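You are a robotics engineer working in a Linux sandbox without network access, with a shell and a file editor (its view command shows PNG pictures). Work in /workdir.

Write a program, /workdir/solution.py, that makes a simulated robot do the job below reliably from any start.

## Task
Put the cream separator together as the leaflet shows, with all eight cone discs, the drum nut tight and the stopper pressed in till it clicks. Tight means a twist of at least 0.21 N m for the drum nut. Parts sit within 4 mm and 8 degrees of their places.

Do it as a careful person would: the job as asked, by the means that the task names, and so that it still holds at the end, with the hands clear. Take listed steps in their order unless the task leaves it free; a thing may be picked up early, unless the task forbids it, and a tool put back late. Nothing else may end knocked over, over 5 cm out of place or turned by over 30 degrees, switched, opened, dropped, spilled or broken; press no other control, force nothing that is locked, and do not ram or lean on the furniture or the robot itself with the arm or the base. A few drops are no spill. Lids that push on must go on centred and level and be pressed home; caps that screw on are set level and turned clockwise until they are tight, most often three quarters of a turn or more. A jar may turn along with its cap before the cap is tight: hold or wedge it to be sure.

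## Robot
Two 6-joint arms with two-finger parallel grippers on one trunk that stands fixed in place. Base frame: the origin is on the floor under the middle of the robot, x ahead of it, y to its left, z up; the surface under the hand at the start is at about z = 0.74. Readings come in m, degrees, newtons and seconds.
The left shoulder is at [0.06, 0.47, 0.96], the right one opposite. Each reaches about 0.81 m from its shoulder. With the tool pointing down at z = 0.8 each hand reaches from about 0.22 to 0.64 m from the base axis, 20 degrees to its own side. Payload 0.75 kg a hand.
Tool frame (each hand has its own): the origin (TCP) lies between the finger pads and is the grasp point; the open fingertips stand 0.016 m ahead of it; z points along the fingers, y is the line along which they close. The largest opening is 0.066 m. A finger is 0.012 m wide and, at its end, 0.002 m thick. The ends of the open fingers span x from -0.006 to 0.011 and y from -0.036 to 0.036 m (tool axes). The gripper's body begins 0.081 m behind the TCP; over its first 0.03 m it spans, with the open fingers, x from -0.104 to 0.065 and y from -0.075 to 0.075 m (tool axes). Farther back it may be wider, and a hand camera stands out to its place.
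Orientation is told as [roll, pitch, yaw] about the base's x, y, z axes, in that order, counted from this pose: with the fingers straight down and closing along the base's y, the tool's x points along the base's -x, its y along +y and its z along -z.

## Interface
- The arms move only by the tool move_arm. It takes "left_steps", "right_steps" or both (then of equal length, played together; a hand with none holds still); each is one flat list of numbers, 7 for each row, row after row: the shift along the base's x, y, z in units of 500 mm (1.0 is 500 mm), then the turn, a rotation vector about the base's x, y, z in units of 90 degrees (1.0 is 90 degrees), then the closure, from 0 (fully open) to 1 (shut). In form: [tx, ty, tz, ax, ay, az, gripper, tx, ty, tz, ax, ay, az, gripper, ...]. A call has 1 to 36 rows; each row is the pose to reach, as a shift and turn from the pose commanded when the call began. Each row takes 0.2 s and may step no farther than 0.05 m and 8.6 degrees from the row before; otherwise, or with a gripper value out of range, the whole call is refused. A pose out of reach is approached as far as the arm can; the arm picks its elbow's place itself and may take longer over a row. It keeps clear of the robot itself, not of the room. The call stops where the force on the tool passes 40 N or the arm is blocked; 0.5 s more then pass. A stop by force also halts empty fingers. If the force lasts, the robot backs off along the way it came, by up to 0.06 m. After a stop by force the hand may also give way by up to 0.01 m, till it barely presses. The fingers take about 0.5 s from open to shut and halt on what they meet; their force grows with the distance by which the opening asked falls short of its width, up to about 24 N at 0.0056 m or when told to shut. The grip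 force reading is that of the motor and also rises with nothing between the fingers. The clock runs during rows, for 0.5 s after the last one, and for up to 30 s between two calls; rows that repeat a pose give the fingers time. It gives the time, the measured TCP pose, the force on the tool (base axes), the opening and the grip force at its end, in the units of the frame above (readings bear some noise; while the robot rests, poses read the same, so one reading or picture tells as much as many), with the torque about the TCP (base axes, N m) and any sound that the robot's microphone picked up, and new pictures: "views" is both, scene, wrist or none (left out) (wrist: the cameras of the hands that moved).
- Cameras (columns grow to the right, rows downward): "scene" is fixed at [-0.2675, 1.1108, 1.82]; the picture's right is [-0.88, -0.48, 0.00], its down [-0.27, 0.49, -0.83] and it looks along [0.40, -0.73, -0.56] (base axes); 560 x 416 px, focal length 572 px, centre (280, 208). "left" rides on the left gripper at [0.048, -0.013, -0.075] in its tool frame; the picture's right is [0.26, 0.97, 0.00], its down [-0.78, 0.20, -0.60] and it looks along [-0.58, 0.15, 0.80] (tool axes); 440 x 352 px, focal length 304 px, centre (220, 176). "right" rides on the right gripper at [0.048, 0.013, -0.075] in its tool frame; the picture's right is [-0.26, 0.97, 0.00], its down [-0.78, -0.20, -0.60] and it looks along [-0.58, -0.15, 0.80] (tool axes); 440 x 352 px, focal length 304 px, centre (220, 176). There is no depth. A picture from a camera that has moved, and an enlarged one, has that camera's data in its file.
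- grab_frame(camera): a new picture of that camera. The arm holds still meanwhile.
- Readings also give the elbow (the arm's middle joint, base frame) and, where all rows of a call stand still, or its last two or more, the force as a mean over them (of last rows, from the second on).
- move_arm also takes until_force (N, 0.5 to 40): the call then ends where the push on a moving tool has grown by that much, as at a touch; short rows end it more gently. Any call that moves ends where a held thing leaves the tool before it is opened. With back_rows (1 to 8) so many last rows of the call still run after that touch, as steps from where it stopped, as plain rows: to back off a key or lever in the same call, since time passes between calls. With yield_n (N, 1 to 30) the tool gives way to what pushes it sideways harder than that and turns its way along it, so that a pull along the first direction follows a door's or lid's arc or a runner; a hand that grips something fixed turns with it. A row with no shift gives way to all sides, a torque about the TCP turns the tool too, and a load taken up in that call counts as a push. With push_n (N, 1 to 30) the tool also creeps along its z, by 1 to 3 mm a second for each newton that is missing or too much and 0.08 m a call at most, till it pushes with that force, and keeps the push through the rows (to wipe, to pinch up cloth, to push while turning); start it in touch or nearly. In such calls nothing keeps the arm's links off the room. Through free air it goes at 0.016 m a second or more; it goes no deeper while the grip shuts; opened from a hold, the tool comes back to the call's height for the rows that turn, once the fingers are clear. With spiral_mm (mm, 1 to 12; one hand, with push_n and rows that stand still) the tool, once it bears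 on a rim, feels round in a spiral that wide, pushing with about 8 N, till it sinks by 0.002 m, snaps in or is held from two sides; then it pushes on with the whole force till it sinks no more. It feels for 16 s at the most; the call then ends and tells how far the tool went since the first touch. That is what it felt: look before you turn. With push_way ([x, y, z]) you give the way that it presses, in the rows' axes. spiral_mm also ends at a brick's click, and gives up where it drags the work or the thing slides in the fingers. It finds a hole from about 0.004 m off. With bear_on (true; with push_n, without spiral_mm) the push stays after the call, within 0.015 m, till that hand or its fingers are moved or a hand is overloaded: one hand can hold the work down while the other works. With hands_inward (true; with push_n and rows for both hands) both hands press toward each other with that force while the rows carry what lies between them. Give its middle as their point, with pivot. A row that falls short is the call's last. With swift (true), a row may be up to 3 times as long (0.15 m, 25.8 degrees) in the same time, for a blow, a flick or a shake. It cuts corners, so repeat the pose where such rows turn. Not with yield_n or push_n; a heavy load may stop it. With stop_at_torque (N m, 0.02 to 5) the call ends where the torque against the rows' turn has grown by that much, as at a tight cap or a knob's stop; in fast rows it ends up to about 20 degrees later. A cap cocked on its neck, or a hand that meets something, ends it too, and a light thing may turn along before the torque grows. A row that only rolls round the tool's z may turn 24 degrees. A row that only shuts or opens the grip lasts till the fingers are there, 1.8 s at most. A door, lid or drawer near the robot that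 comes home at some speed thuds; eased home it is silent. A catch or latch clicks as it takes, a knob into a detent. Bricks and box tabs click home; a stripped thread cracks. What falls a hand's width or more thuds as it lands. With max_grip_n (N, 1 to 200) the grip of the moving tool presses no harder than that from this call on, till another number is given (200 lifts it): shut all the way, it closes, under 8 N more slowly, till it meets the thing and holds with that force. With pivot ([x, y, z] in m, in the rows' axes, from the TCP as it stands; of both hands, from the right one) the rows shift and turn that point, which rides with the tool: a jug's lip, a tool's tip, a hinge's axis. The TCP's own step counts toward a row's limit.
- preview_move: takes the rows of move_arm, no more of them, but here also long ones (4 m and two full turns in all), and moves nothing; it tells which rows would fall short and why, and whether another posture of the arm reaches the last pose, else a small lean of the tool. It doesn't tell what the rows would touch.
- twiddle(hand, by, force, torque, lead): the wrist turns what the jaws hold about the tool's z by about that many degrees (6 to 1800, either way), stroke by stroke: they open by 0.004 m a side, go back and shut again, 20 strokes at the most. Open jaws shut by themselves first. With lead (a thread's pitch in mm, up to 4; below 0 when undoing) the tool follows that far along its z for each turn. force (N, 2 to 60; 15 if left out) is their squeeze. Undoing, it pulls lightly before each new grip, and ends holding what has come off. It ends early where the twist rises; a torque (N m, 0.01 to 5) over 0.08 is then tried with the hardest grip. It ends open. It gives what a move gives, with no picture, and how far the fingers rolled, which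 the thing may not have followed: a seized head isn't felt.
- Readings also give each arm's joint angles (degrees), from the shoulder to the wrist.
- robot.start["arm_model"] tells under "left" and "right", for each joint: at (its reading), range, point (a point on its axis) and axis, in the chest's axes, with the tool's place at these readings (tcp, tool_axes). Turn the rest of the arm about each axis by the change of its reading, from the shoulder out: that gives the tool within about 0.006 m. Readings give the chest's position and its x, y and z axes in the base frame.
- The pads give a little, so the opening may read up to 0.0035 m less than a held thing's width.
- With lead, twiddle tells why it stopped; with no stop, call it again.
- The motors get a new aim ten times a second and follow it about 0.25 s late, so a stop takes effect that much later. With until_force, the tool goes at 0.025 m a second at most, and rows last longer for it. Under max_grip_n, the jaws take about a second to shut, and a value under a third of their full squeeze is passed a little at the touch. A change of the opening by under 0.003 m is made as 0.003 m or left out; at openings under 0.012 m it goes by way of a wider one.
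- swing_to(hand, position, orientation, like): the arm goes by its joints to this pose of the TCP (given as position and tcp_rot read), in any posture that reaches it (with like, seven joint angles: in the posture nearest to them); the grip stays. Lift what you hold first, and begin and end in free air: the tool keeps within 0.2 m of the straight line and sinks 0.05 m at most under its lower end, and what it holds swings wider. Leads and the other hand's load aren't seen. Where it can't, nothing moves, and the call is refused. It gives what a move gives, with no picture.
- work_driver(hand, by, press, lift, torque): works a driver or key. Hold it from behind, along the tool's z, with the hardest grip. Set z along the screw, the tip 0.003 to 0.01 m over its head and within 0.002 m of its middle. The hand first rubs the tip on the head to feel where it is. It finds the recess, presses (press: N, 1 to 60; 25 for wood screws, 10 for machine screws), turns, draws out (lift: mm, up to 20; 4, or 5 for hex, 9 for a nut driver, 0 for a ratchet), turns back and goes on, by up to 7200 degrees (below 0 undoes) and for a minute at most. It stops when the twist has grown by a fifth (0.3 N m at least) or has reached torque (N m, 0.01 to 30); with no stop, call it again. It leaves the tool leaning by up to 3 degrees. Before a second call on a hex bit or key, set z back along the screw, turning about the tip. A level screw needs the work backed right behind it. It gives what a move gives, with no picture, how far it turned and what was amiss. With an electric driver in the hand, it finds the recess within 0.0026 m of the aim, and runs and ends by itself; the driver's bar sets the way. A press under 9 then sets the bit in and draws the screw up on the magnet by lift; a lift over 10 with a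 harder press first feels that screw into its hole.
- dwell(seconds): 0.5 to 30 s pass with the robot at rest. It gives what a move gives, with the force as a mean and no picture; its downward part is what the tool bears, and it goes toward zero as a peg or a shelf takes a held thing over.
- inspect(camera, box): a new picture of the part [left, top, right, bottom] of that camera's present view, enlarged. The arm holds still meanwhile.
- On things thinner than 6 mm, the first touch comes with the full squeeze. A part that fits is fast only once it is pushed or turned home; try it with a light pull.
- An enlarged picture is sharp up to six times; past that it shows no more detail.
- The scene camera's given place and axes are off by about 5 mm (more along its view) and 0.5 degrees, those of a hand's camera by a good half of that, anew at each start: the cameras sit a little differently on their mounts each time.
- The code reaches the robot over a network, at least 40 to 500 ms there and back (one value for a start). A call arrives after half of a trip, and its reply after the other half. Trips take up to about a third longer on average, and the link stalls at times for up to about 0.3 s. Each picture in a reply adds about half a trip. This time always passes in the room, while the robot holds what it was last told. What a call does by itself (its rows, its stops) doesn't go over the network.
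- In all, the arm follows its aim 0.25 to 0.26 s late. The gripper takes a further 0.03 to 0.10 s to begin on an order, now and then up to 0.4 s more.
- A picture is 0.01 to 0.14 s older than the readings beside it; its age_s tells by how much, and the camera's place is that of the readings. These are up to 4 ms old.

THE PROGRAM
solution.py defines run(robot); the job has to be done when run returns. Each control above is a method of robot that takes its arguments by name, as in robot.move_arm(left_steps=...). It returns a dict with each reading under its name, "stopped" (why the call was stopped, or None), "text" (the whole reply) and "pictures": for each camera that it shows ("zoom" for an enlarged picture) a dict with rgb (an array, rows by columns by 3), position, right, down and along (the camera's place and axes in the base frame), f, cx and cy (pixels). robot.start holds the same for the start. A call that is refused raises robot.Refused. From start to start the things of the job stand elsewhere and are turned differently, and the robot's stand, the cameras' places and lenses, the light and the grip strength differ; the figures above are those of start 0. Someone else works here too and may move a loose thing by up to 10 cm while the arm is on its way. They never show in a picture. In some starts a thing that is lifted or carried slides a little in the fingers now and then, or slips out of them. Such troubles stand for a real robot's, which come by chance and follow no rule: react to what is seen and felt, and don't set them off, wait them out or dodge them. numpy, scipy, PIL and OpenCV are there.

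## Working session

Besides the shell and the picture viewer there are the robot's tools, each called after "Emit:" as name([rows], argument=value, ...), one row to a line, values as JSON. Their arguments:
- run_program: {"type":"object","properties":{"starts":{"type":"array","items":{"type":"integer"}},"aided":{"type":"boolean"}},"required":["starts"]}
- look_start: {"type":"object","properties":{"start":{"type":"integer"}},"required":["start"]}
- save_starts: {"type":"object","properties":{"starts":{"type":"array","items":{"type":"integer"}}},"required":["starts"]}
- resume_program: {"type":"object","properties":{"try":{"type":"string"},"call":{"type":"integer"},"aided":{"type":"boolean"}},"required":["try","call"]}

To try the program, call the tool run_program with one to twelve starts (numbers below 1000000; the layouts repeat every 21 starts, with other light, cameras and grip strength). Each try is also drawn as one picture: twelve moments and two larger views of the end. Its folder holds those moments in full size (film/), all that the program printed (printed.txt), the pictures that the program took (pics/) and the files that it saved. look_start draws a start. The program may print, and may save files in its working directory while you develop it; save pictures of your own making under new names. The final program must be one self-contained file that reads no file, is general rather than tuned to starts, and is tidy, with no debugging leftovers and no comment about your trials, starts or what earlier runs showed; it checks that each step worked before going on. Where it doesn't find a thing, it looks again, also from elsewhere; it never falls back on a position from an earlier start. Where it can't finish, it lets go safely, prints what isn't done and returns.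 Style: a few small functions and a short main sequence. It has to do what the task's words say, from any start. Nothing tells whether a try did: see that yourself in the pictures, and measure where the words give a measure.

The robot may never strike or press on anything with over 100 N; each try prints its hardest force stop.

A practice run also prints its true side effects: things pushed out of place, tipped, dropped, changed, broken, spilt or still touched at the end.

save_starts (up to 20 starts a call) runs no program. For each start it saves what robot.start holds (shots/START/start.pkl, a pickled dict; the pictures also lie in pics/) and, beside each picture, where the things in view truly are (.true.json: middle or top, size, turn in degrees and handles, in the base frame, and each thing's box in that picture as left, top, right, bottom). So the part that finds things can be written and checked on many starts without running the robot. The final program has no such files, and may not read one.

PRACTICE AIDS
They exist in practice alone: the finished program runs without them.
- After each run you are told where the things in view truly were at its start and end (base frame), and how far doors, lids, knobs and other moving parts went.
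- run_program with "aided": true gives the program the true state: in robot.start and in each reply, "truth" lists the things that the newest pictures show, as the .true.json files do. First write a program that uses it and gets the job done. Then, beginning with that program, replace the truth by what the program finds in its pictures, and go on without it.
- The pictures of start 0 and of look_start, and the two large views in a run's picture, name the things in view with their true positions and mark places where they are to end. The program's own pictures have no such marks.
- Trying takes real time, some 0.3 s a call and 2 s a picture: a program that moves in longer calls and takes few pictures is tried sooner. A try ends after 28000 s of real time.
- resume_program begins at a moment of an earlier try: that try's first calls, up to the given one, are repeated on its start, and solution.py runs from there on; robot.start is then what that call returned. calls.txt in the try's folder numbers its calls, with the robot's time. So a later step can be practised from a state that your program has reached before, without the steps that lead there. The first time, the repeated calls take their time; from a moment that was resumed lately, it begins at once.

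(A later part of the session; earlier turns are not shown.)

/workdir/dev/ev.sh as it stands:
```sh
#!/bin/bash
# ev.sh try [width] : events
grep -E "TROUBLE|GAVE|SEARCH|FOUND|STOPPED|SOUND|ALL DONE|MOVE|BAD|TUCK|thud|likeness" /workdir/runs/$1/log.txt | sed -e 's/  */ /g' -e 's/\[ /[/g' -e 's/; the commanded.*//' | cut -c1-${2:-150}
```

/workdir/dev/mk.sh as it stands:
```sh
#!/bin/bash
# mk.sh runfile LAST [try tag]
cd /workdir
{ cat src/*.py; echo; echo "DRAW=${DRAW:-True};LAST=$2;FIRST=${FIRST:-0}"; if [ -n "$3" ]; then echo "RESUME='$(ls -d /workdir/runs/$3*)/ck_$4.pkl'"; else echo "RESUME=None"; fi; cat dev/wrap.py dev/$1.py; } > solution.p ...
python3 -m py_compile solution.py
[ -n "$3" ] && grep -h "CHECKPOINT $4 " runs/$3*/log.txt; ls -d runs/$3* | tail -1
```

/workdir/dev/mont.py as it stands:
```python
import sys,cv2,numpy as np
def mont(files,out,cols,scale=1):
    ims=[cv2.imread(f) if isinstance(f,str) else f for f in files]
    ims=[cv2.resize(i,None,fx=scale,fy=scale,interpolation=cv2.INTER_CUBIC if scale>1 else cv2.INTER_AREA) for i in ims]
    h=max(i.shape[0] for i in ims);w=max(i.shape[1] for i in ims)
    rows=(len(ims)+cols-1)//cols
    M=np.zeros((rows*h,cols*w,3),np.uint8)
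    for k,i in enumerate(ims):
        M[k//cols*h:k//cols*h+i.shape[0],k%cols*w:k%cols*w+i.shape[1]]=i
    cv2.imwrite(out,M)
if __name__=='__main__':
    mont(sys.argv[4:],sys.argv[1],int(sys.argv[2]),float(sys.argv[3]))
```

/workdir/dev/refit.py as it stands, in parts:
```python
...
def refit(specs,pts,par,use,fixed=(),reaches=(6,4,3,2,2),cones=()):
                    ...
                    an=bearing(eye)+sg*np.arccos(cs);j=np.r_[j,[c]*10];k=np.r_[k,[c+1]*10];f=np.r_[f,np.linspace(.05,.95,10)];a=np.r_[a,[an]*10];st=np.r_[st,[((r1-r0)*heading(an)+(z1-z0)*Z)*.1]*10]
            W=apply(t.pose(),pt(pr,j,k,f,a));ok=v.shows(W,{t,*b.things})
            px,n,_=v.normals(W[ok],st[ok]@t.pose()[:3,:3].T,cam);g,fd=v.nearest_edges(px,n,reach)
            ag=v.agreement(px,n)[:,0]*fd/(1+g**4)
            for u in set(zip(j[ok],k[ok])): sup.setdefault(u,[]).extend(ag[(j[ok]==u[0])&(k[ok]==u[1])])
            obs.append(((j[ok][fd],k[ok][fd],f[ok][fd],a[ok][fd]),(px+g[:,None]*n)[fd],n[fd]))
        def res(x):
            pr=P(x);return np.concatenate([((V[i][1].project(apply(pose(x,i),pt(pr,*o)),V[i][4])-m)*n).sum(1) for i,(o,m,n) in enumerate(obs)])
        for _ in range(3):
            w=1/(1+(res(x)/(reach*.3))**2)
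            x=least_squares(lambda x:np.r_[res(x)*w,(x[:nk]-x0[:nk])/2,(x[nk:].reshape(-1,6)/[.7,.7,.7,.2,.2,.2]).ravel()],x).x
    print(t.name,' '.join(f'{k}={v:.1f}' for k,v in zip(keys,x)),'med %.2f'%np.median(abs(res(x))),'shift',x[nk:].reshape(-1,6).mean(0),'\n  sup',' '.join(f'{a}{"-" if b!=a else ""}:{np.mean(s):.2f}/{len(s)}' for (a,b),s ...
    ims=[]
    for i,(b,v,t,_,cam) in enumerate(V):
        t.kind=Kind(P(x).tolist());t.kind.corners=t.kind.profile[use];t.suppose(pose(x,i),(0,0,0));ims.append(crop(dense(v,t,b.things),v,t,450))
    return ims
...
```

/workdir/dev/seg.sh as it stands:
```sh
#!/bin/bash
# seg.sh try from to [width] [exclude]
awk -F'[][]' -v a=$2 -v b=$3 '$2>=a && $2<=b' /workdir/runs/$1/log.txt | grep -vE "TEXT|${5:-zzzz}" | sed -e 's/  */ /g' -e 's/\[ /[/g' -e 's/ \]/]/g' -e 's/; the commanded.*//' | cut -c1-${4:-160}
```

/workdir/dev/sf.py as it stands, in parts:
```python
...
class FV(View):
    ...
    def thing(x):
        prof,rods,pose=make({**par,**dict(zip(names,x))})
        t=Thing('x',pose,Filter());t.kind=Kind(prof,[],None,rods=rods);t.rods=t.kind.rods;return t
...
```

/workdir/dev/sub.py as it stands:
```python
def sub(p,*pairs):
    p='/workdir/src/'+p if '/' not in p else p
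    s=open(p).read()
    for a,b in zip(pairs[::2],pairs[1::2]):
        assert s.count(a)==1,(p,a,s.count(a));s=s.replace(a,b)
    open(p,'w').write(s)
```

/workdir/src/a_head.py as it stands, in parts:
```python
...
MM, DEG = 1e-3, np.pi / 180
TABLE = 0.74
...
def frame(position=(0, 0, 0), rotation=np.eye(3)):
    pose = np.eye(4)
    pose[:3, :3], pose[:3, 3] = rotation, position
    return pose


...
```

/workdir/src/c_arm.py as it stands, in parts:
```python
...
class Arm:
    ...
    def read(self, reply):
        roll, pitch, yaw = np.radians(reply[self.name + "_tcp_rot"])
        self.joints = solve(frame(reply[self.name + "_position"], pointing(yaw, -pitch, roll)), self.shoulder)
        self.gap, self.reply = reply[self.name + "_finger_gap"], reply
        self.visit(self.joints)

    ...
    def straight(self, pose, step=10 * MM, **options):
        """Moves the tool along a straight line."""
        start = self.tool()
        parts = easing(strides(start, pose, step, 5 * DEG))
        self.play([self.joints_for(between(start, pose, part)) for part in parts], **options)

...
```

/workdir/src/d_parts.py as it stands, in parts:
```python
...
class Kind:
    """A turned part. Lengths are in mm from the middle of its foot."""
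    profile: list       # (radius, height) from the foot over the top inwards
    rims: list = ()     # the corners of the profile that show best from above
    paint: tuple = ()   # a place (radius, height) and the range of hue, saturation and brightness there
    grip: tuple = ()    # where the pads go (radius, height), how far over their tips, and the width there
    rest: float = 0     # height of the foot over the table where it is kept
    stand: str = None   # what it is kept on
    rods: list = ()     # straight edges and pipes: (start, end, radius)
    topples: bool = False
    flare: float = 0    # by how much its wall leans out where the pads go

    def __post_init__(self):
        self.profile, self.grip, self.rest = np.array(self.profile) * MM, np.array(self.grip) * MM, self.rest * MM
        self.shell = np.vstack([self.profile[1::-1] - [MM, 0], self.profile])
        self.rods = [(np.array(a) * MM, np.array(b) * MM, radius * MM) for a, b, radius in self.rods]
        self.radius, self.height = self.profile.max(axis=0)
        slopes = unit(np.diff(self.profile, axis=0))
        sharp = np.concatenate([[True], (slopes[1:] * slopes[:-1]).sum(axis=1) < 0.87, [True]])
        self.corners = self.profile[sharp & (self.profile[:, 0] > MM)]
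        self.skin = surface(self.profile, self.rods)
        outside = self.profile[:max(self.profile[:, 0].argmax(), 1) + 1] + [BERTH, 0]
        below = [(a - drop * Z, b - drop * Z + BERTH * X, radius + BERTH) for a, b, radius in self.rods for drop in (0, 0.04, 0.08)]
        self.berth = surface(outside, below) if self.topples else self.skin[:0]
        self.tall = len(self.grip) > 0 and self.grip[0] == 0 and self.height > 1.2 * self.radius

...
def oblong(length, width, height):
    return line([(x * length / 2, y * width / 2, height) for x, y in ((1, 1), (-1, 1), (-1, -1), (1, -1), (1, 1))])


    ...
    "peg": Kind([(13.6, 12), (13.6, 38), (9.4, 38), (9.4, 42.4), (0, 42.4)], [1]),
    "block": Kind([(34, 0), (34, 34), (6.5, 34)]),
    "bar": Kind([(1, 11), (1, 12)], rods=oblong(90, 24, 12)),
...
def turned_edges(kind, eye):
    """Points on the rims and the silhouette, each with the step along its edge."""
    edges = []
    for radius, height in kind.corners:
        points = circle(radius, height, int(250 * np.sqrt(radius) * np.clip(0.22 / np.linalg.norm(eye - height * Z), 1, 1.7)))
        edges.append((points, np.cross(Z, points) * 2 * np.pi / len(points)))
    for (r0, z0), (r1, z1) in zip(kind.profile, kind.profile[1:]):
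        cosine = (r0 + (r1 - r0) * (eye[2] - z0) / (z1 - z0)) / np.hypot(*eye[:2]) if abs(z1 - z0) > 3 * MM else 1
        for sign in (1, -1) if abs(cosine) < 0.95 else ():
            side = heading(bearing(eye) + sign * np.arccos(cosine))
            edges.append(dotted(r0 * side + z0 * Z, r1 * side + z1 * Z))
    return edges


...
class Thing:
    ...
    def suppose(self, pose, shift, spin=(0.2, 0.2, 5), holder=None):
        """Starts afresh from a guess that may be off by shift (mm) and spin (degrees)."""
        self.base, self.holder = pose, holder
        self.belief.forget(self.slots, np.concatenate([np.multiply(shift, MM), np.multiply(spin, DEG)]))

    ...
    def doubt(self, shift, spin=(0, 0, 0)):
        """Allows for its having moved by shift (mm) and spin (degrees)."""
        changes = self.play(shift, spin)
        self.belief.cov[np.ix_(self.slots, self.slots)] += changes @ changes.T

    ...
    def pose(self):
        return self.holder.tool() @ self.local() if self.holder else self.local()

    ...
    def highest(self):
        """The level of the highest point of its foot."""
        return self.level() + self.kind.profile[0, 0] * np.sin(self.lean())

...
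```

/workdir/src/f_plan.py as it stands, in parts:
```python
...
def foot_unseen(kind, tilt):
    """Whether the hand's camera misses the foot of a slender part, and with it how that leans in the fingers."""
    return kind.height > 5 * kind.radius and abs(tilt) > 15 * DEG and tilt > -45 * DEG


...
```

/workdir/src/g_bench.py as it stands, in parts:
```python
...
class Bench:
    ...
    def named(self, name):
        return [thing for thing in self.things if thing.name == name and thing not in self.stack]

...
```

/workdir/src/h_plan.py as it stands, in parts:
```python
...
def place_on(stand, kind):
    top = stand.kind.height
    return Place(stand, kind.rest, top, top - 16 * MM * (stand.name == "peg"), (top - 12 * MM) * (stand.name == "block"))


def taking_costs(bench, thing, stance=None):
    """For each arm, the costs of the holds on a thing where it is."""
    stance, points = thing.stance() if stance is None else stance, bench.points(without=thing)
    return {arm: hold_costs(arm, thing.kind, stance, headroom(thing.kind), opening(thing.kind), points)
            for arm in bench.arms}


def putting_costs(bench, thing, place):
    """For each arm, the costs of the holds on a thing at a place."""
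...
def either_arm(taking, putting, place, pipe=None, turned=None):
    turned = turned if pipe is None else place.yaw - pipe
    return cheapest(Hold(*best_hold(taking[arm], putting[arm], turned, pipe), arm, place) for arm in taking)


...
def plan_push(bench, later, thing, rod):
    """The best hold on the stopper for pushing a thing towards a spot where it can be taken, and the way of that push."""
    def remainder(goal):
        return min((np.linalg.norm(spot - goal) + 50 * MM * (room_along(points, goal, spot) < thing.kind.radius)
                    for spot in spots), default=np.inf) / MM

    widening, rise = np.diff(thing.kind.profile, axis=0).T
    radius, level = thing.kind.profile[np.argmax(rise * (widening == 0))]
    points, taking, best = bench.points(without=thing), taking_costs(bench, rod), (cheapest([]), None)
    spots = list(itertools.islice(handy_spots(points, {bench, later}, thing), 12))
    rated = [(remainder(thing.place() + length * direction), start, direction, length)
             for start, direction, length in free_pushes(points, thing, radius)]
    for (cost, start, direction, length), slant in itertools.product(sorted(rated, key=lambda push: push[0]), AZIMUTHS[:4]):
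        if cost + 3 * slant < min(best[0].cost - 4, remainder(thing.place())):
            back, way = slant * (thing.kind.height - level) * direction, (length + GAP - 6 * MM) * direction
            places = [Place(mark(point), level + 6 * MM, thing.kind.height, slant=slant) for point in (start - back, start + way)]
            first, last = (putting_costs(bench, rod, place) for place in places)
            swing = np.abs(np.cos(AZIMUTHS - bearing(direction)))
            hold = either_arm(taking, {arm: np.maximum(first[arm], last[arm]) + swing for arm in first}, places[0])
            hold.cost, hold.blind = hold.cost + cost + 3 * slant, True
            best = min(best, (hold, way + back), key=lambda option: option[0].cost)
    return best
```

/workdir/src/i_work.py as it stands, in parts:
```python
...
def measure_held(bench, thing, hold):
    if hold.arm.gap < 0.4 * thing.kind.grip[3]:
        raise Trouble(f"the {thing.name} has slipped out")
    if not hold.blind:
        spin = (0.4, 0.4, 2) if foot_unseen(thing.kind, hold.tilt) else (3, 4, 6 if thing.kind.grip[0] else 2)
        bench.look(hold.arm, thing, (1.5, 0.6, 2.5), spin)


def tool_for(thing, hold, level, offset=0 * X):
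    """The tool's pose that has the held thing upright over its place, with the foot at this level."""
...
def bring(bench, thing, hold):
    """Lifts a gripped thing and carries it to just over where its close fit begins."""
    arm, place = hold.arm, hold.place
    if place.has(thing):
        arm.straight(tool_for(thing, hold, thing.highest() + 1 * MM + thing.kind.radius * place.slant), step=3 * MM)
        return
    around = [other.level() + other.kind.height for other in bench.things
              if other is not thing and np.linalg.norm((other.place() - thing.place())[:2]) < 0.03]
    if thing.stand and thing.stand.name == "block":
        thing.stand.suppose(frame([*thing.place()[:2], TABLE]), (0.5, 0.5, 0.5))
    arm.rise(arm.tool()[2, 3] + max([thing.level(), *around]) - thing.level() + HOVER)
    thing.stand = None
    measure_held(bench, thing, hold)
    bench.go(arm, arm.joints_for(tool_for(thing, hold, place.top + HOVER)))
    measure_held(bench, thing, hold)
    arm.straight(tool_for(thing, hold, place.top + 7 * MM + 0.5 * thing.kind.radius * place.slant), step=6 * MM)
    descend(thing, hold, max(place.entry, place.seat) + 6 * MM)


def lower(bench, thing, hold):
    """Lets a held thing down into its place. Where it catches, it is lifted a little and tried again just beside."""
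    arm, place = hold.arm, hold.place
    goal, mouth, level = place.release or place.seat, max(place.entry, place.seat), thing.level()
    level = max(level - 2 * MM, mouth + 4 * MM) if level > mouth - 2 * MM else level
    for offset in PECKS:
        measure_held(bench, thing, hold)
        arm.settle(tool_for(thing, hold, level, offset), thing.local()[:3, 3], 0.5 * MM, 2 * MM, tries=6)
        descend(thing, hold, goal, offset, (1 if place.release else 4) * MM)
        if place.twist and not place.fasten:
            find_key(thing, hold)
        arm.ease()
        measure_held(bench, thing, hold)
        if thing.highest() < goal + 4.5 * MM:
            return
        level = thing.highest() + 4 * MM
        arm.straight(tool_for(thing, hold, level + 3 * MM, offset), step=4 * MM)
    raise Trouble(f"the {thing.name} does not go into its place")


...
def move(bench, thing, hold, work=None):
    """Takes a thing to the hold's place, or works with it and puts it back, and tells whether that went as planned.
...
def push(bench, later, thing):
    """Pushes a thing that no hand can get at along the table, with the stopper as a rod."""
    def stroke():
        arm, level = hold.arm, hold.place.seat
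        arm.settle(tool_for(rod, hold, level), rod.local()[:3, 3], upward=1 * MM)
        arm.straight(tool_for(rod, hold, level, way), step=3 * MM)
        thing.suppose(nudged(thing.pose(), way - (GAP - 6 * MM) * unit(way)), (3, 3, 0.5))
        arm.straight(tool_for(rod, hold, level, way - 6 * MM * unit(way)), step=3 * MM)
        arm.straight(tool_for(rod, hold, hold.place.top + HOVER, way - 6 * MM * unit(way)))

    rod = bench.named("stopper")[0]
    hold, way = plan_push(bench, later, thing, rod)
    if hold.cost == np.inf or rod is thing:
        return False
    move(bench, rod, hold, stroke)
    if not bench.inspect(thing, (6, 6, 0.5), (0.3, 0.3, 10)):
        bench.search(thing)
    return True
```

```bash
cd /workdir; python3 - <<'EOF'
exec(open('dev/sub.py').read())
sub('d_parts.py','''    flare: float = 0    # by how much its wall leans out where the pads go
''','''    flare: float = 0    # by how much its wall leans out where the pads go
    boxy: bool = False  # whether only its rims are round
''','''        self.corners = self.profile[sharp & (self.profile[:, 0] > MM)]
''','''        self.corners = self.profile[self.rims if self.boxy else sharp & (self.profile[:, 0] > MM)]
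''','''Kind([(34, 0), (34, 34), (6.5, 34)]),''','''Kind([(25, 0), (25, 35), (6.8, 35)], [2], rods=oblong(50, 50, 35), boxy=True),''',
'''    for (r0, z0), (r1, z1) in zip(kind.profile, kind.profile[1:]):
''','''    for (r0, z0), (r1, z1) in () if kind.boxy else zip(kind.profile, kind.profile[1:]):
''')
sub('h_plan.py','hold.cost + cost + 3 * slant, True','hold.cost + cost + 3 * slant, foot_unseen(rod.kind, hold.tilt)')
sub('i_work.py','''    if thing.stand and thing.stand.name == "block":
        thing.stand.suppose(frame([*thing.place()[:2], TABLE]), (0.5, 0.5, 0.5))
''','''    if hold.blind and thing.stand:
        thing.stand.suppose(frame([*thing.place()[:2], TABLE], thing.stand.pose()[:3, :3]), (1, 1, 0.5))
''','''    if not hold.blind:
        spin''','''    if hold.place.anchor.name == "block":
        hold.place.anchor.doubt((1, 1, 0), (0, 0, 2))
    if not hold.blind:
        spin''','''        arm.straight(tool_for(thing, hold, level + 3 * MM, offset), step=4 * MM)
''','''        for _ in range(3):
            if thing.highest() < level - 1.5 * MM:
                arm.straight(tool_for(thing, hold, level + 3 * MM, offset), step=4 * MM)
''','''    rod = bench.named("stopper")[0]
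    hold, way = plan_push(bench, later, thing, rod)
    if hold.cost == np.inf or rod is thing:
        return False
''','''    rod = bench.named("stopper")[0]
    if rod is thing:
        return False
    if not rod.stand:
        place = place_on(bench.named("block")[0], rod.kind)
        hold = either_arm(taking_costs(bench, rod), putting_costs(bench, rod, place), place)
        return hold.cost < np.inf and move(bench, rod, hold)
    hold, way = plan_push(bench, later, thing, rod)
    if hold.cost == np.inf:
        return False
''','''    """Pushes a thing that no hand can get at along the table, with the stopper as a rod."""''','''    """Pushes a thing that no hand can get at along the table, with the stopper as a rod, which first has to be in its block."""''')
EOF
grep -n "def place_on" -A4 src/h_plan.py; DRAW=True dev/mk.sh r1 1
```

```text
60:def place_on(stand, kind):
61-    top = stand.kind.height
62-    return Place(stand, kind.rest, top, top - 16 * MM * (stand.name == "peg"), (top - 12 * MM) * (stand.name == "block"))
63-
64-
runs/046_start59
```

Emit:
run_program(starts=[57,36,27,45], aided=true)

```text
start 57: the program ran to its end; ended at 462 s after 214 calls; force stops 0; side effects: none; picture: runs/047_start57/film.png
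truly, at the start (base frame, m): drum base middle [0.299, -0.221, 0.787], turned -101.0 degrees; sealing ring middle [0.358, -0.331, 0.754], turned -64.0 degrees; disc carrier middle [0.556, 0.038, 0.769], turned -97.0 degrees; cone disc middle [0.329, 0.171, 0.771], turned -94.0 degrees; cone disc middle [0.324, 0.085, 0.771], turned -94.0 degrees; cone disc middle [0.318, -0.001, 0.771], turned -94.0 degrees; cone disc middle [0.313, -0.086, 0.771], turned -94.0 degrees; cone disc middle [0.415, 0.166, 0.771], turned -94.0 degrees; cone disc middle [0.409, 0.08, 0.771], turned -94.0 degrees; cone disc middle [0.404, -0.006, 0.771], turned -94.0 degrees; cone disc middle [0.399, -0.092, 0.771], turned -94.0 degrees; necked top disc middle [0.538, 0.141, 0.759], turned -71.0 degrees; drum hood middle [0.523, -0.058, 0.777], turned 45.0 degrees; skim milk spout middle [0.316, -0.513, 0.779], turned -95.0 degrees; cream spout middle [0.458, -0.507, 0.756], turned -85.0 degrees; float chamber middle [0.498, -0.792, 0.76], turned 89.0 degrees
truly, at the end (base frame, m): drum base middle [0.523, -0.3, 0.897], turned -90.0 degrees; sealing ring middle [0.358, -0.331, 0.754], turned -64.0 degrees; disc carrier middle [0.556, 0.038, 0.769], turned -97.0 degrees; cone disc middle [0.329, 0.171, 0.771], turned -94.0 degrees; cone disc middle [0.324, 0.085, 0.771], turned -94.0 degrees; cone disc middle [0.318, -0.001, 0.771], turned -94.0 degrees; cone disc middle [0.313, -0.086, 0.771], turned -94.0 degrees; cone disc middle [0.415, 0.166, 0.771], turned -94.0 degrees; cone disc middle [0.409, 0.08, 0.771], turned -94.0 degrees; cone disc middle [0.404, -0.006, 0.771], turned -94.0 degrees; cone disc middle [0.399, -0.092, 0.771], turned -94.0 degrees; necked top disc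 middle [0.538, 0.141, 0.759], turned -71.0 degrees; drum hood middle [0.523, -0.058, 0.777], turned 45.0 degrees; skim milk spout middle [0.316, -0.513, 0.779], turned -95.0 degrees; cream spout middle [0.458, -0.507, 0.756], turned -85.0 degrees; float chamber middle [0.498, -0.792, 0.76], turned 89.0 degrees

start 36: the program ran to its end; ended at 621 s after 255 calls; force stops 0; side effects: none; picture: runs/047_start36/film.png
truly, at the start (base frame, m): drum base middle [0.299, -0.221, 0.787], turned -101.0 degrees; sealing ring middle [0.358, -0.331, 0.754], turned -64.0 degrees; disc carrier middle [0.556, 0.038, 0.769], turned -97.0 degrees; cone disc middle [0.329, 0.171, 0.771], turned -94.0 degrees; cone disc middle [0.324, 0.085, 0.771], turned -94.0 degrees; cone disc middle [0.318, -0.001, 0.771], turned -94.0 degrees; cone disc middle [0.313, -0.086, 0.771], turned -94.0 degrees; cone disc middle [0.415, 0.166, 0.771], turned -94.0 degrees; cone disc middle [0.409, 0.08, 0.771], turned -94.0 degrees; cone disc middle [0.404, -0.006, 0.771], turned -94.0 degrees; cone disc middle [0.399, -0.092, 0.771], turned -94.0 degrees; necked top disc middle [0.538, 0.141, 0.759], turned -71.0 degrees; drum hood middle [0.523, -0.058, 0.777], turned 45.0 degrees; skim milk spout middle [0.316, -0.513, 0.779], turned -95.0 degrees; cream spout middle [0.458, -0.507, 0.756], turned -85.0 degrees; float chamber middle [0.498, -0.792, 0.76], turned 89.0 degrees
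truly, at the end (base frame, m): drum base middle [0.299, -0.221, 0.787], turned -101.0 degrees; sealing ring middle [0.358, -0.331, 0.754], turned -64.0 degrees; disc carrier middle [0.556, 0.038, 0.769], turned -97.0 degrees; cone disc middle [0.329, 0.171, 0.771], turned -94.0 degrees; cone disc middle [0.324, 0.085, 0.771], turned -94.0 degrees; cone disc middle [0.318, -0.001, 0.771], turned -94.0 degrees; cone disc middle [0.313, -0.086, 0.771], turned -94.0 degrees; cone disc middle [0.415, 0.166, 0.771], turned -94.0 degrees; cone disc middle [0.409, 0.08, 0.771], turned -94.0 degrees; cone disc middle [0.404, -0.006, 0.771], turned -94.0 degrees; cone disc middle [0.399, -0.092, 0.771], turned -94.0 degrees; necked top disc middle [0.538, 0.141, 0.759], turned -71.0 degrees; drum hood middle [0.523, -0.058, 0.777], turned 45.0 degrees; skim milk spout middle [0.316, -0.513, 0.779], turned -95.0 degrees; cream spout middle [0.458, -0.507, 0.756], turned -85.0 degrees; float chamber middle [0.498, -0.792, 0.76], turned 89.0 degrees

start 27: the program ran to its end; ended at 609 s after 234 calls; force stops 0; side effects: none; picture: runs/047_start27/film.png
truly, at the start (base frame, m): drum base middle [0.326, -0.103, 0.787], turned -84.0 degrees; sealing ring middle [0.333, -0.22, 0.754], turned -104.0 degrees; disc carrier middle [0.588, -0.086, 0.769], turned 115.0 degrees; cone disc middle [0.247, 0.266, 0.771], turned -89.0 degrees; cone disc middle [0.248, 0.18, 0.771], turned -89.0 degrees; cone disc middle [0.249, 0.094, 0.771], turned -89.0 degrees; cone disc middle [0.251, 0.008, 0.771], turned -89.0 degrees; cone disc middle [0.333, 0.267, 0.771], turned -89.0 degrees; cone disc middle [0.334, 0.181, 0.771], turned -89.0 degrees;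 cone disc middle [0.335, 0.095, 0.771], turned -89.0 degrees; cone disc middle [0.337, 0.009, 0.771], turned -89.0 degrees; necked top disc middle [0.495, -0.014, 0.759], turned -1.0 degrees; drum hood middle [0.44, 0.189, 0.777], turned 71.0 degrees; skim milk spout middle [0.289, -0.422, 0.779], turned -66.0 degrees; cream spout middle [0.449, -0.359, 0.756], turned -88.0 degrees; float chamber middle [0.469, -0.621, 0.76], turned 59.0 degrees
truly, at the end (base frame, m): drum base middle [0.473, -0.15, 0.897], turned 5.0 degrees; sealing ring middle [0.333, -0.22, 0.754], turned -104.0 degrees; disc carrier middle [0.418, -0.751, 0.769], turned 164.0 degrees; cone disc middle [0.247, 0.266, 0.771], turned -89.0 degrees; cone disc middle [0.248, 0.18, 0.771], turned -89.0 degrees; cone disc middle [0.249, 0.094, 0.771], turned -89.0 degrees; cone disc middle [0.251, 0.008, 0.771], turned -89.0 degrees; cone disc middle [0.333, 0.267, 0.771], turned -89.0 degrees; cone disc middle [0.334, 0.181, 0.771], turned -89.0 degrees; cone disc middle [0.335, 0.095, 0.771], turned -89.0 degrees; cone disc middle [0.337, 0.009, 0.771], turned -89.0 degrees; necked top disc middle [0.495, -0.014, 0.759], turned -1.0 degrees; drum hood middle [0.44, 0.189, 0.777], turned 71.0 degrees; skim milk spout middle [0.289, -0.422, 0.779], turned -66.0 degrees; cream spout middle [0.449, -0.359, 0.756], turned -88.0 degrees; float chamber middle [0.469, -0.621, 0.76], turned 59.0 degrees

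start 45: the program ran to its end; ended at 709 s after 433 calls; force stops 0; side effects: none; picture: runs/047_start45/film.png
truly, at the start (base frame, m): drum base middle [0.323, -0.112, 0.787], turned -78.0 degrees; sealing ring middle [0.333, -0.234, 0.754], turned -93.0 degrees; disc carrier middle [0.525, 0.259, 0.769], turned -107.0 degrees; cone disc middle [0.292, 0.261, 0.771], turned -85.0 degrees; cone disc middle [0.299, 0.175, 0.771], turned -85.0 degrees; cone disc middle [0.306, 0.09, 0.771], turned -85.0 degrees; cone disc middle [0.314, 0.004, 0.771], turned -85.0 degrees; cone disc middle [0.377, 0.268, 0.771], turned -85.0 degrees; cone disc middle [0.385, 0.183, 0.771], turned -85.0 degrees; cone disc middle [0.392, 0.097, 0.771], turned -85.0 degrees; cone disc middle [0.399, 0.011, 0.771], turned -85.0 degrees; necked top disc middle [0.637, 0.168, 0.759], turned -81.0 degrees; drum hood middle [0.523, 0.151, 0.777], turned 21.0 degrees; skim milk spout middle [0.322, -0.395, 0.779], turned -91.0 degrees; cream spout middle [0.497, -0.309, 0.756], turned 55.0 degrees; float chamber middle [0.47, -0.586, 0.76], turned 156.0 degrees
truly, at the end (base frame, m): drum base middle [0.523, -0.15, 0.897], turned 5.0 degrees; sealing ring middle [0.333, -0.234, 0.754], turned -93.0 degrees; disc carrier middle [0.525, 0.259, 0.769], turned -107.0 degrees; cone disc middle [0.292, 0.261, 0.771], turned -85.0 degrees; cone disc middle [0.299, 0.175, 0.771], turned -85.0 degrees; cone disc middle [0.306, 0.09, 0.771], turned -85.0 degrees; necked top disc middle [0.637, 0.168, 0.759], turned -81.0 degrees; drum hood middle [0.523, 0.151, 0.777], turned 21.0 degrees; skim milk spout middle [0.322, -0.395, 0.779], turned -91.0 degrees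; cream spout middle [0.497, -0.309, 0.756], turned 55.0 degrees; float chamber middle [0.47, -0.586, 0.76], turned 156.0 degrees; milk float middle [0.53, 0.016, 0.749], turned -45.0 degrees; milk tank middle [0.74, -0.614, 0.785], turned 147.0 degrees; drum nut middle [0.615, 0.016, 0.746], turned -35.0 degrees
```

```bash
cd /workdir; for s in 57 36 27 45; do echo == $s; dev/ev.sh 047_start$s 140; grep -h "\] block" runs/047_start$s/log.txt; done; grep -c . runs/047_start45/log.txt
```

```text
== 57
[46] MOVE stopper [0.668, -0.415, 0.744] right cost 31.4 tilt 10 side 1 az 0 12 to mark [0.687, -0.347]
[104] MOVED True stopper rel [136.7 -109.4 0.7] lean [1.4 -0.4] yaw -1 aside 73.6 over -5.2
[106] MOVE drum nut [0.681, -0.263, 0.74] right cost 9.9 tilt 20 side 1 az 0 72 to mark [0.34, -0.75]
[139] MOVED True drum nut rel [-184. -443.4 -2.3] lean [-1.5 -2.8] yaw 73 aside 1.0 over -1.4
[139] MOVE float [0.729, -0.242, 0.74] right cost 7.1 tilt 38 side 1 az 12 72 to mark [0.56, -0.59]
[178] MOVED True float rel [38.2 -284. -2.2] lean [-0.9 -1.5] yaw 60 aside 2.9 over -1.4
[178] MOVE drum base [0.299, -0.226, 0.74] right cost 0.3 tilt 0 side 1 az 60 72 to housing [0.525, -0.306]
[210] MOVED True drum base rel [0.3 -1.2 113.3] lean [-0.2 -0.6] yaw 11 aside 1.1 over 3.4
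[210] ALL DONE
[46] block [0.6663, -0.4156, 0.74] 86
== 36
[46] MOVE stopper [0.668, -0.415, 0.745] right cost 30.3 tilt 10 side 1 az 0 24 to mark [0.694, -0.345]
[142] look r free BAD sup 0.12/261 ch [0. 0. 0. 0. 0. 0.] stopper rel [134.1 -109.6 4.7] lean [0. 0.] | nut:0.07/135/12
[144] look r free BAD sup 0.11/268 ch [0. 0. 0. 0. 0. 0.] stopper rel [134.2 -109.5 4.7] lean [0. 0.] | 
[146] look r free BAD sup 0.08/277 ch [0. 0. 0. 0. 0. 0.] stopper rel [134.4 -109.8 4.7] lean [0. 0.] | 
[146] SEARCH stopper [0.659, -0.416, 0.745]
[154] likeness [0.588, -0.335, 0.746] 86 0.29 False
[180] likeness [0.678, -0.412, 0.746] 86 0.29 False
[180] likeness [0.678, -0.444, 0.746] 86 0.27 False
[180] likeness [0.588, -0.335, 0.746] 86 0.29 False
[207] likeness [0.678, -0.444, 0.746] 86 0.28 False
[207] likeness [0.588, -0.335, 0.746] 86 0.29 False
[226] likeness [0.226, -0.074, 0.746] 86 0.27 False
[226] likeness [0.678, -0.444, 0.746] 86 0.28 False
[244] likeness [0.226, -0.074, 0.746] 86 0.3 False
[244] likeness [0.678, -0.444, 0.746] 86 0.28 False
[247] look r free BAD sup 0.05/260 ch [-0. -0.2 0. 0. 0. 0. ] stopper rel [-296.3 244.3 5.9] lean [-0.5 57.2] | 
[249] look r free BAD sup 0.10/297 ch [-0. -0. 0. 0. 0. 0.] stopper rel [-296.3 244.3 5.9] lean [-0.5 57.2] | peg:0.43/165/0
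[251] look r free BAD sup 0.19/237 ch [-0.2 -0.2 0. 0. 0. 0. ] stopper rel [-296.5 244.1 5.9] lean [-0.5 57.2] | 
[251] GAVE UP the stopper was not found
[46] block [0.6665, -0.4149, 0.7401] 176
== 27
[46] MOVE stopper [0.565, -0.383, 0.744] right cost 8.9 tilt -48 side 1 az 252 252 to mark [0.57, -0.099]
[56] STOPPED stopped in row 6 (right hand): the held thing left the tool
[56] TROUBLE the right arm stopped: stopped in row 6 (right hand): the held thing left the tool
[62] SEARCH stopper [0.564, -0.384, 0.742]
[70] likeness [0.568, -0.382, 0.74] 0 0.75 False
[70] likeness [0.572, -0.384, 0.74] 2 0.65 True
[70] likeness [0.552, -0.38, 0.74] 0 0.74 False
[70] likeness [0.569, -0.384, 0.741] 0 0.66 True
[70] likeness [0.564, -0.381, 0.745] 0 0.72 False
[70] likeness [0.565, -0.389, 0.743] 4 0.66 True
[70] likeness [0.548, -0.381, 0.745] 0 0.61 False
[70] likeness [0.565, -0.383, 0.742] 1 0.67 True
[70] likeness [0.564, -0.379, 0.752] 0 0.39 False
[70] likeness [0.563, -0.389, 0.744] 3 0.65 True
[70] likeness [0.557, -0.373, 0.744] 9 0.46 True
[70] likeness [0.552, -0.382, 0.744] 9 0.44 True
[72] FOUND stopper [0.568, -0.384, 0.741]
[72] MOVED False stopper rel [96. -237.4 1.4] lean [-0.4 0.2] yaw 0 aside 284.5 over -22.0
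[74] MOVE stopper [0.568, -0.384, 0.741] right cost 0.3 tilt 0 side 1 az 12 12 to block [0.565, -0.383]
[102] MOVED True stopper rel [91.6 -238.5 1.1] lean [0.7 -0.1] yaw -0 aside 1.2 over -3.5
[102] MOVE stopper [0.563, -0.385, 0.741] right cost 9.1 tilt -48 side 1 az 252 252 to mark [0.57, -0.099]
[155] MOVED True stopper rel [90.5 -239.5 3.4] lean [-0.1 -1.6] yaw -1 aside 287.6 over -19.9
[157] MOVE disc carrier [0.612, -0.04, 0.74] right cost 8.1 tilt 38 side 1 az 24 60 to mark [0.42, -0.75]
[188] MOVED True disc carrier rel [-51. -602.8 0.2] lean [-1.2 0.1] yaw 34 aside 0.7 over 0.8
[188] MOVE drum base [0.324, -0.101, 0.74] right cost 0.4 tilt 0 side 1 az 348 96 to housing [0.471, -0.147]
[230] MOVED True drum base rel [0.3 -0.5 112.3] lean [-0. -0.1] yaw 100 aside 0.7 over 2.0
[230] ALL DONE
[46] block [0.5645, -0.3831, 0.7401] 75
== 45
[46] MOVE stopper [0.659, -0.298, 0.744] right cost 57.0 tilt 30 side 1 az 48 36 to mark [0.63, -0.075]
[82] MOVED True stopper rel [138.1 -151.6 3.4] lean [0.3 0. ] yaw -0 aside 224.9 over -2.6
[85] MOVE stopper [0.66, -0.298, 0.743] right cost 17.7 tilt 45 side 1 az 72 24 to mark [0.68, -0.006]
[255] TROUBLE the stopper does not go into its place
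[382] look r free BAD sup 0.05/252 ch [0. 0. 0. 0. 0. 0.] stopper rel [138.5 -152.8 4.7] lean [0. 0.] | 
[384] look r free BAD sup 0.05/254 ch [0. 0. 0. 0. 0. 0.] stopper rel [138.5 -152.8 4.7] lean [0. 0.] | 
[386] look r free BAD sup 0.17/190 ch [0. 0. 0. 0. 0. 0.] stopper rel [138.3 -152.8 4.7] lean [0. 0.] | 
[386] SEARCH stopper [0.66, -0.299, 0.745]
[394] likeness [0.573, -0.248, 0.746] 86 0.44 False
[394] likeness [0.578, -0.246, 0.745] 86 0.51 True
[394] likeness [0.579, -0.226, 0.746] 86 0.37 False
[394] likeness [0.585, -0.245, 0.744] 87 0.38 True
[394] likeness [0.479, -0.314, 0.746] 86 0.3 False
[394] likeness [0.591, -0.328, 0.746] 86 0.27 False
[394] likeness [0.594, -0.308, 0.746] 86 0.28 False
[396] FOUND stopper [0.58, -0.245, 0.747]
[396] MOVED False stopper rel [57.7 -98.9 6.9] lean [5.2 -56.9] yaw -2 aside 259.8 over 6.8
[399] MOVE drum base [0.323, -0.109, 0.74] right cost 0.7 tilt 10 side 1 az 0 84 to housing [0.522, -0.146]
[429] MOVED True drum base rel [0.3 -1.3 111.3] lean [0.1 -0. ] yaw 84 aside 1.2 over 1.1
[429] ALL DONE
[46] block [0.6587, -0.2984, 0.74] 146
314
```

```bash
cd /workdir; dev/seg.sh 047_start36 60 142 175 "settle" | head -70; python3 dev/mont.py /tmp/m.png 4 0.45 $(ls runs/047_start36/look_*.jpg | head -20 | tail -16)
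```

```text
[61] look r held sup 0.67/288 ch [1.8 -0.7 -0.2 0.2 0.7 -0.] stopper rel [126.5 -111.4 51.2] lean [1.2 0.4] | bloc:0.38/134/6
[62] go right [8. 47. 54. 9. 57. -13.] err [1.3 1.9 5.5] 1.5s
[63] look r held sup 0.83/280 ch [-0.1 -0.1 -0. 0.1 -0. -0.] stopper rel [170.8 -36.6 38.7] lean [-11.5 -4.8] | 
[64] straight to z 119.0 err [0.4 1.6 -1.3] F [2.3, 1.2, 3.4] gap 22.2 foot 18.4
[67] straight to z 111.4 err [-0.3 -1.5 -0.7] F [-6.6, 0.6, 2.0] gap 22.2 foot 11.2
[73] straight to z 105.4 err [-1. -4.4 -3.1] F [12.4, 2.1, -2.7] gap 22.2 foot 2.8
[74] straight to z 105.4 err [0. 3.2 3.9] F [-3.8, 0.3, -4.7] gap 22.2 foot 10.0
[75] straight to z 132.8 err [-0.8 1.9 -4.5] F [0.7, 0.5, -5.9] gap 22.2 foot 28.9
[77] look r held sup 0.76/280 ch [-0.4 -0.1 0.1 0.1 -0.3 -0.] stopper rel [150.8 18.6 52.6] lean [-11.1 -4.8] | 
[78] go right [5. 54. 34. 2. 82. 10.] err [-0.1 -0.2 0.7] 2.1s
[79] look r held sup 0.69/280 ch [-0.2 0.2 0. -0.1 -0.2 0.] stopper rel [140.8 -108.5 57.4] lean [-0.2 -0.3] | bloc:0.41/117/5
[80] straight to z 143.2 err [-0.6 -1.3 -0.5] F [-1.8, -1.6, 2.1] gap 22.2 foot 41.5
[81] look r held sup 0.63/280 ch [0.6 -0. -0.1 0. 0.3 -0.] stopper rel [139.1 -110.6 41.5] lean [0.5 0.1] | bloc:0.35/141/1
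[90] straight to z 127.8 err [1.5 0.8 6.6] F [21.6, 2.4, 2.3] gap 22.2 foot 33.2
[93] straight to z 123.2 err [4.2 0.2 10.5] F [-13.2, -0.8, 11.0] gap 22.2 foot 32.5
[95] look r held sup 0.66/252 ch [2.4 -0.7 -0.6 0.4 1.8 0.] stopper rel [147.3 -109.1 33.3] lean [0.4 0.4] | 
[96] straight to z 141.5 err [-1.5 0.4 -7.6] F [19.4, 2.3, 2.4] gap 22.2 foot 32.8
[97] straight to z 141.5 err [-1.5 -0.4 -5.4] F [4.6, 1.1, -2.8] gap 22.2 foot 35.0
[98] straight to z 141.5 err [0.5 0.6 1.2] F [7.4, 1.3, -4.0] gap 22.2 foot 41.5
[99] look r held sup 0.67/283 ch [-12.9 1.2 1.7 -0.7 -8.7 0.2] stopper rel [146.9 -107.5 42.6] lean [-9. -0.9] | 
[108] straight to z 122.8 err [3.8 0.5 9.6] F [-5.5, -0.3, 13.8] gap 22.2 foot 31.6
[110] look r held sup 0.72/276 ch [1.2 -0.7 -0.5 0.4 0.6 0.] stopper rel [137.6 -109. 32.6] lean [-0.8 -0.] | 
[111] straight to z 140.0 err [-2.4 0.2 -7.7] F [6.1, 1.0, 4.8] gap 22.2 foot 32.1
[112] straight to z 140.0 err [-1.9 -0.5 6.6] F [-9.6, -1.0, 1.4] gap 22.2 foot 46.3
[113] look r held sup 0.64/269 ch [-9.9 0.9 0.2 -0.5 -6.6 0.1] stopper rel [139.1 -109.6 46.3] lean [-6.3 -0.4] | 
[122] straight to z 122.1 err [-16.7 -1.3 5.6] F [-0.9, -0.4, 17.4] gap 22.2 foot 27.5
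[124] look r held sup 0.70/215 ch [-15.3 -0.1 -1.4 0.1 -10. 0.3] stopper rel [133.8 -110.2 28.3] lean [-11.6 -0.2] | 
[125] straight to z 136.4 err [-19.3 -0.4 -9.1] F [-1.6, 0.0, 10.1] gap 22.2 foot 27.9
[126] straight to z 136.4 err [-62.6 -4.9 -36.6] F [19.4, 2.9, -0.4] gap 22.4 foot 0.4
[127] straight to z 136.4 err [-57. -6.5 3.6] F [23.7, 1.5, -2.3] gap 22.4 foot 40.0
[128] look r held sup 0.41/251 ch [2.4 6.9 3.9 -4.6 -2.9 -0.2] stopper rel [77.8 -109.6 37.] lean [-5.2 -4.4] | 
[136] look r held sup 0.49/237 ch [1.4 -1.8 -0.6 1. 0.8 0.8] stopper rel [74.8 -118. 16.8] lean [-3. -1.9] | 
[138] grip 32.4 -> 32.3 0.1 moved [-0.3 0.2 -0.1]
[140] grip 66.0 -> 66.0 0.0 moved [0.5 0.8 1.8]
[141] go right [5. 49. 39. 3. 91. 10.] err [-1.7 -0.4 -1.] 0.4s
[142] look r free BAD sup 0.12/261 ch [0. 0. 0. 0. 0. 0.] stopper rel [134.1 -109.6 4.7] lean [0. 0.] | nut:0.07/135/12
```

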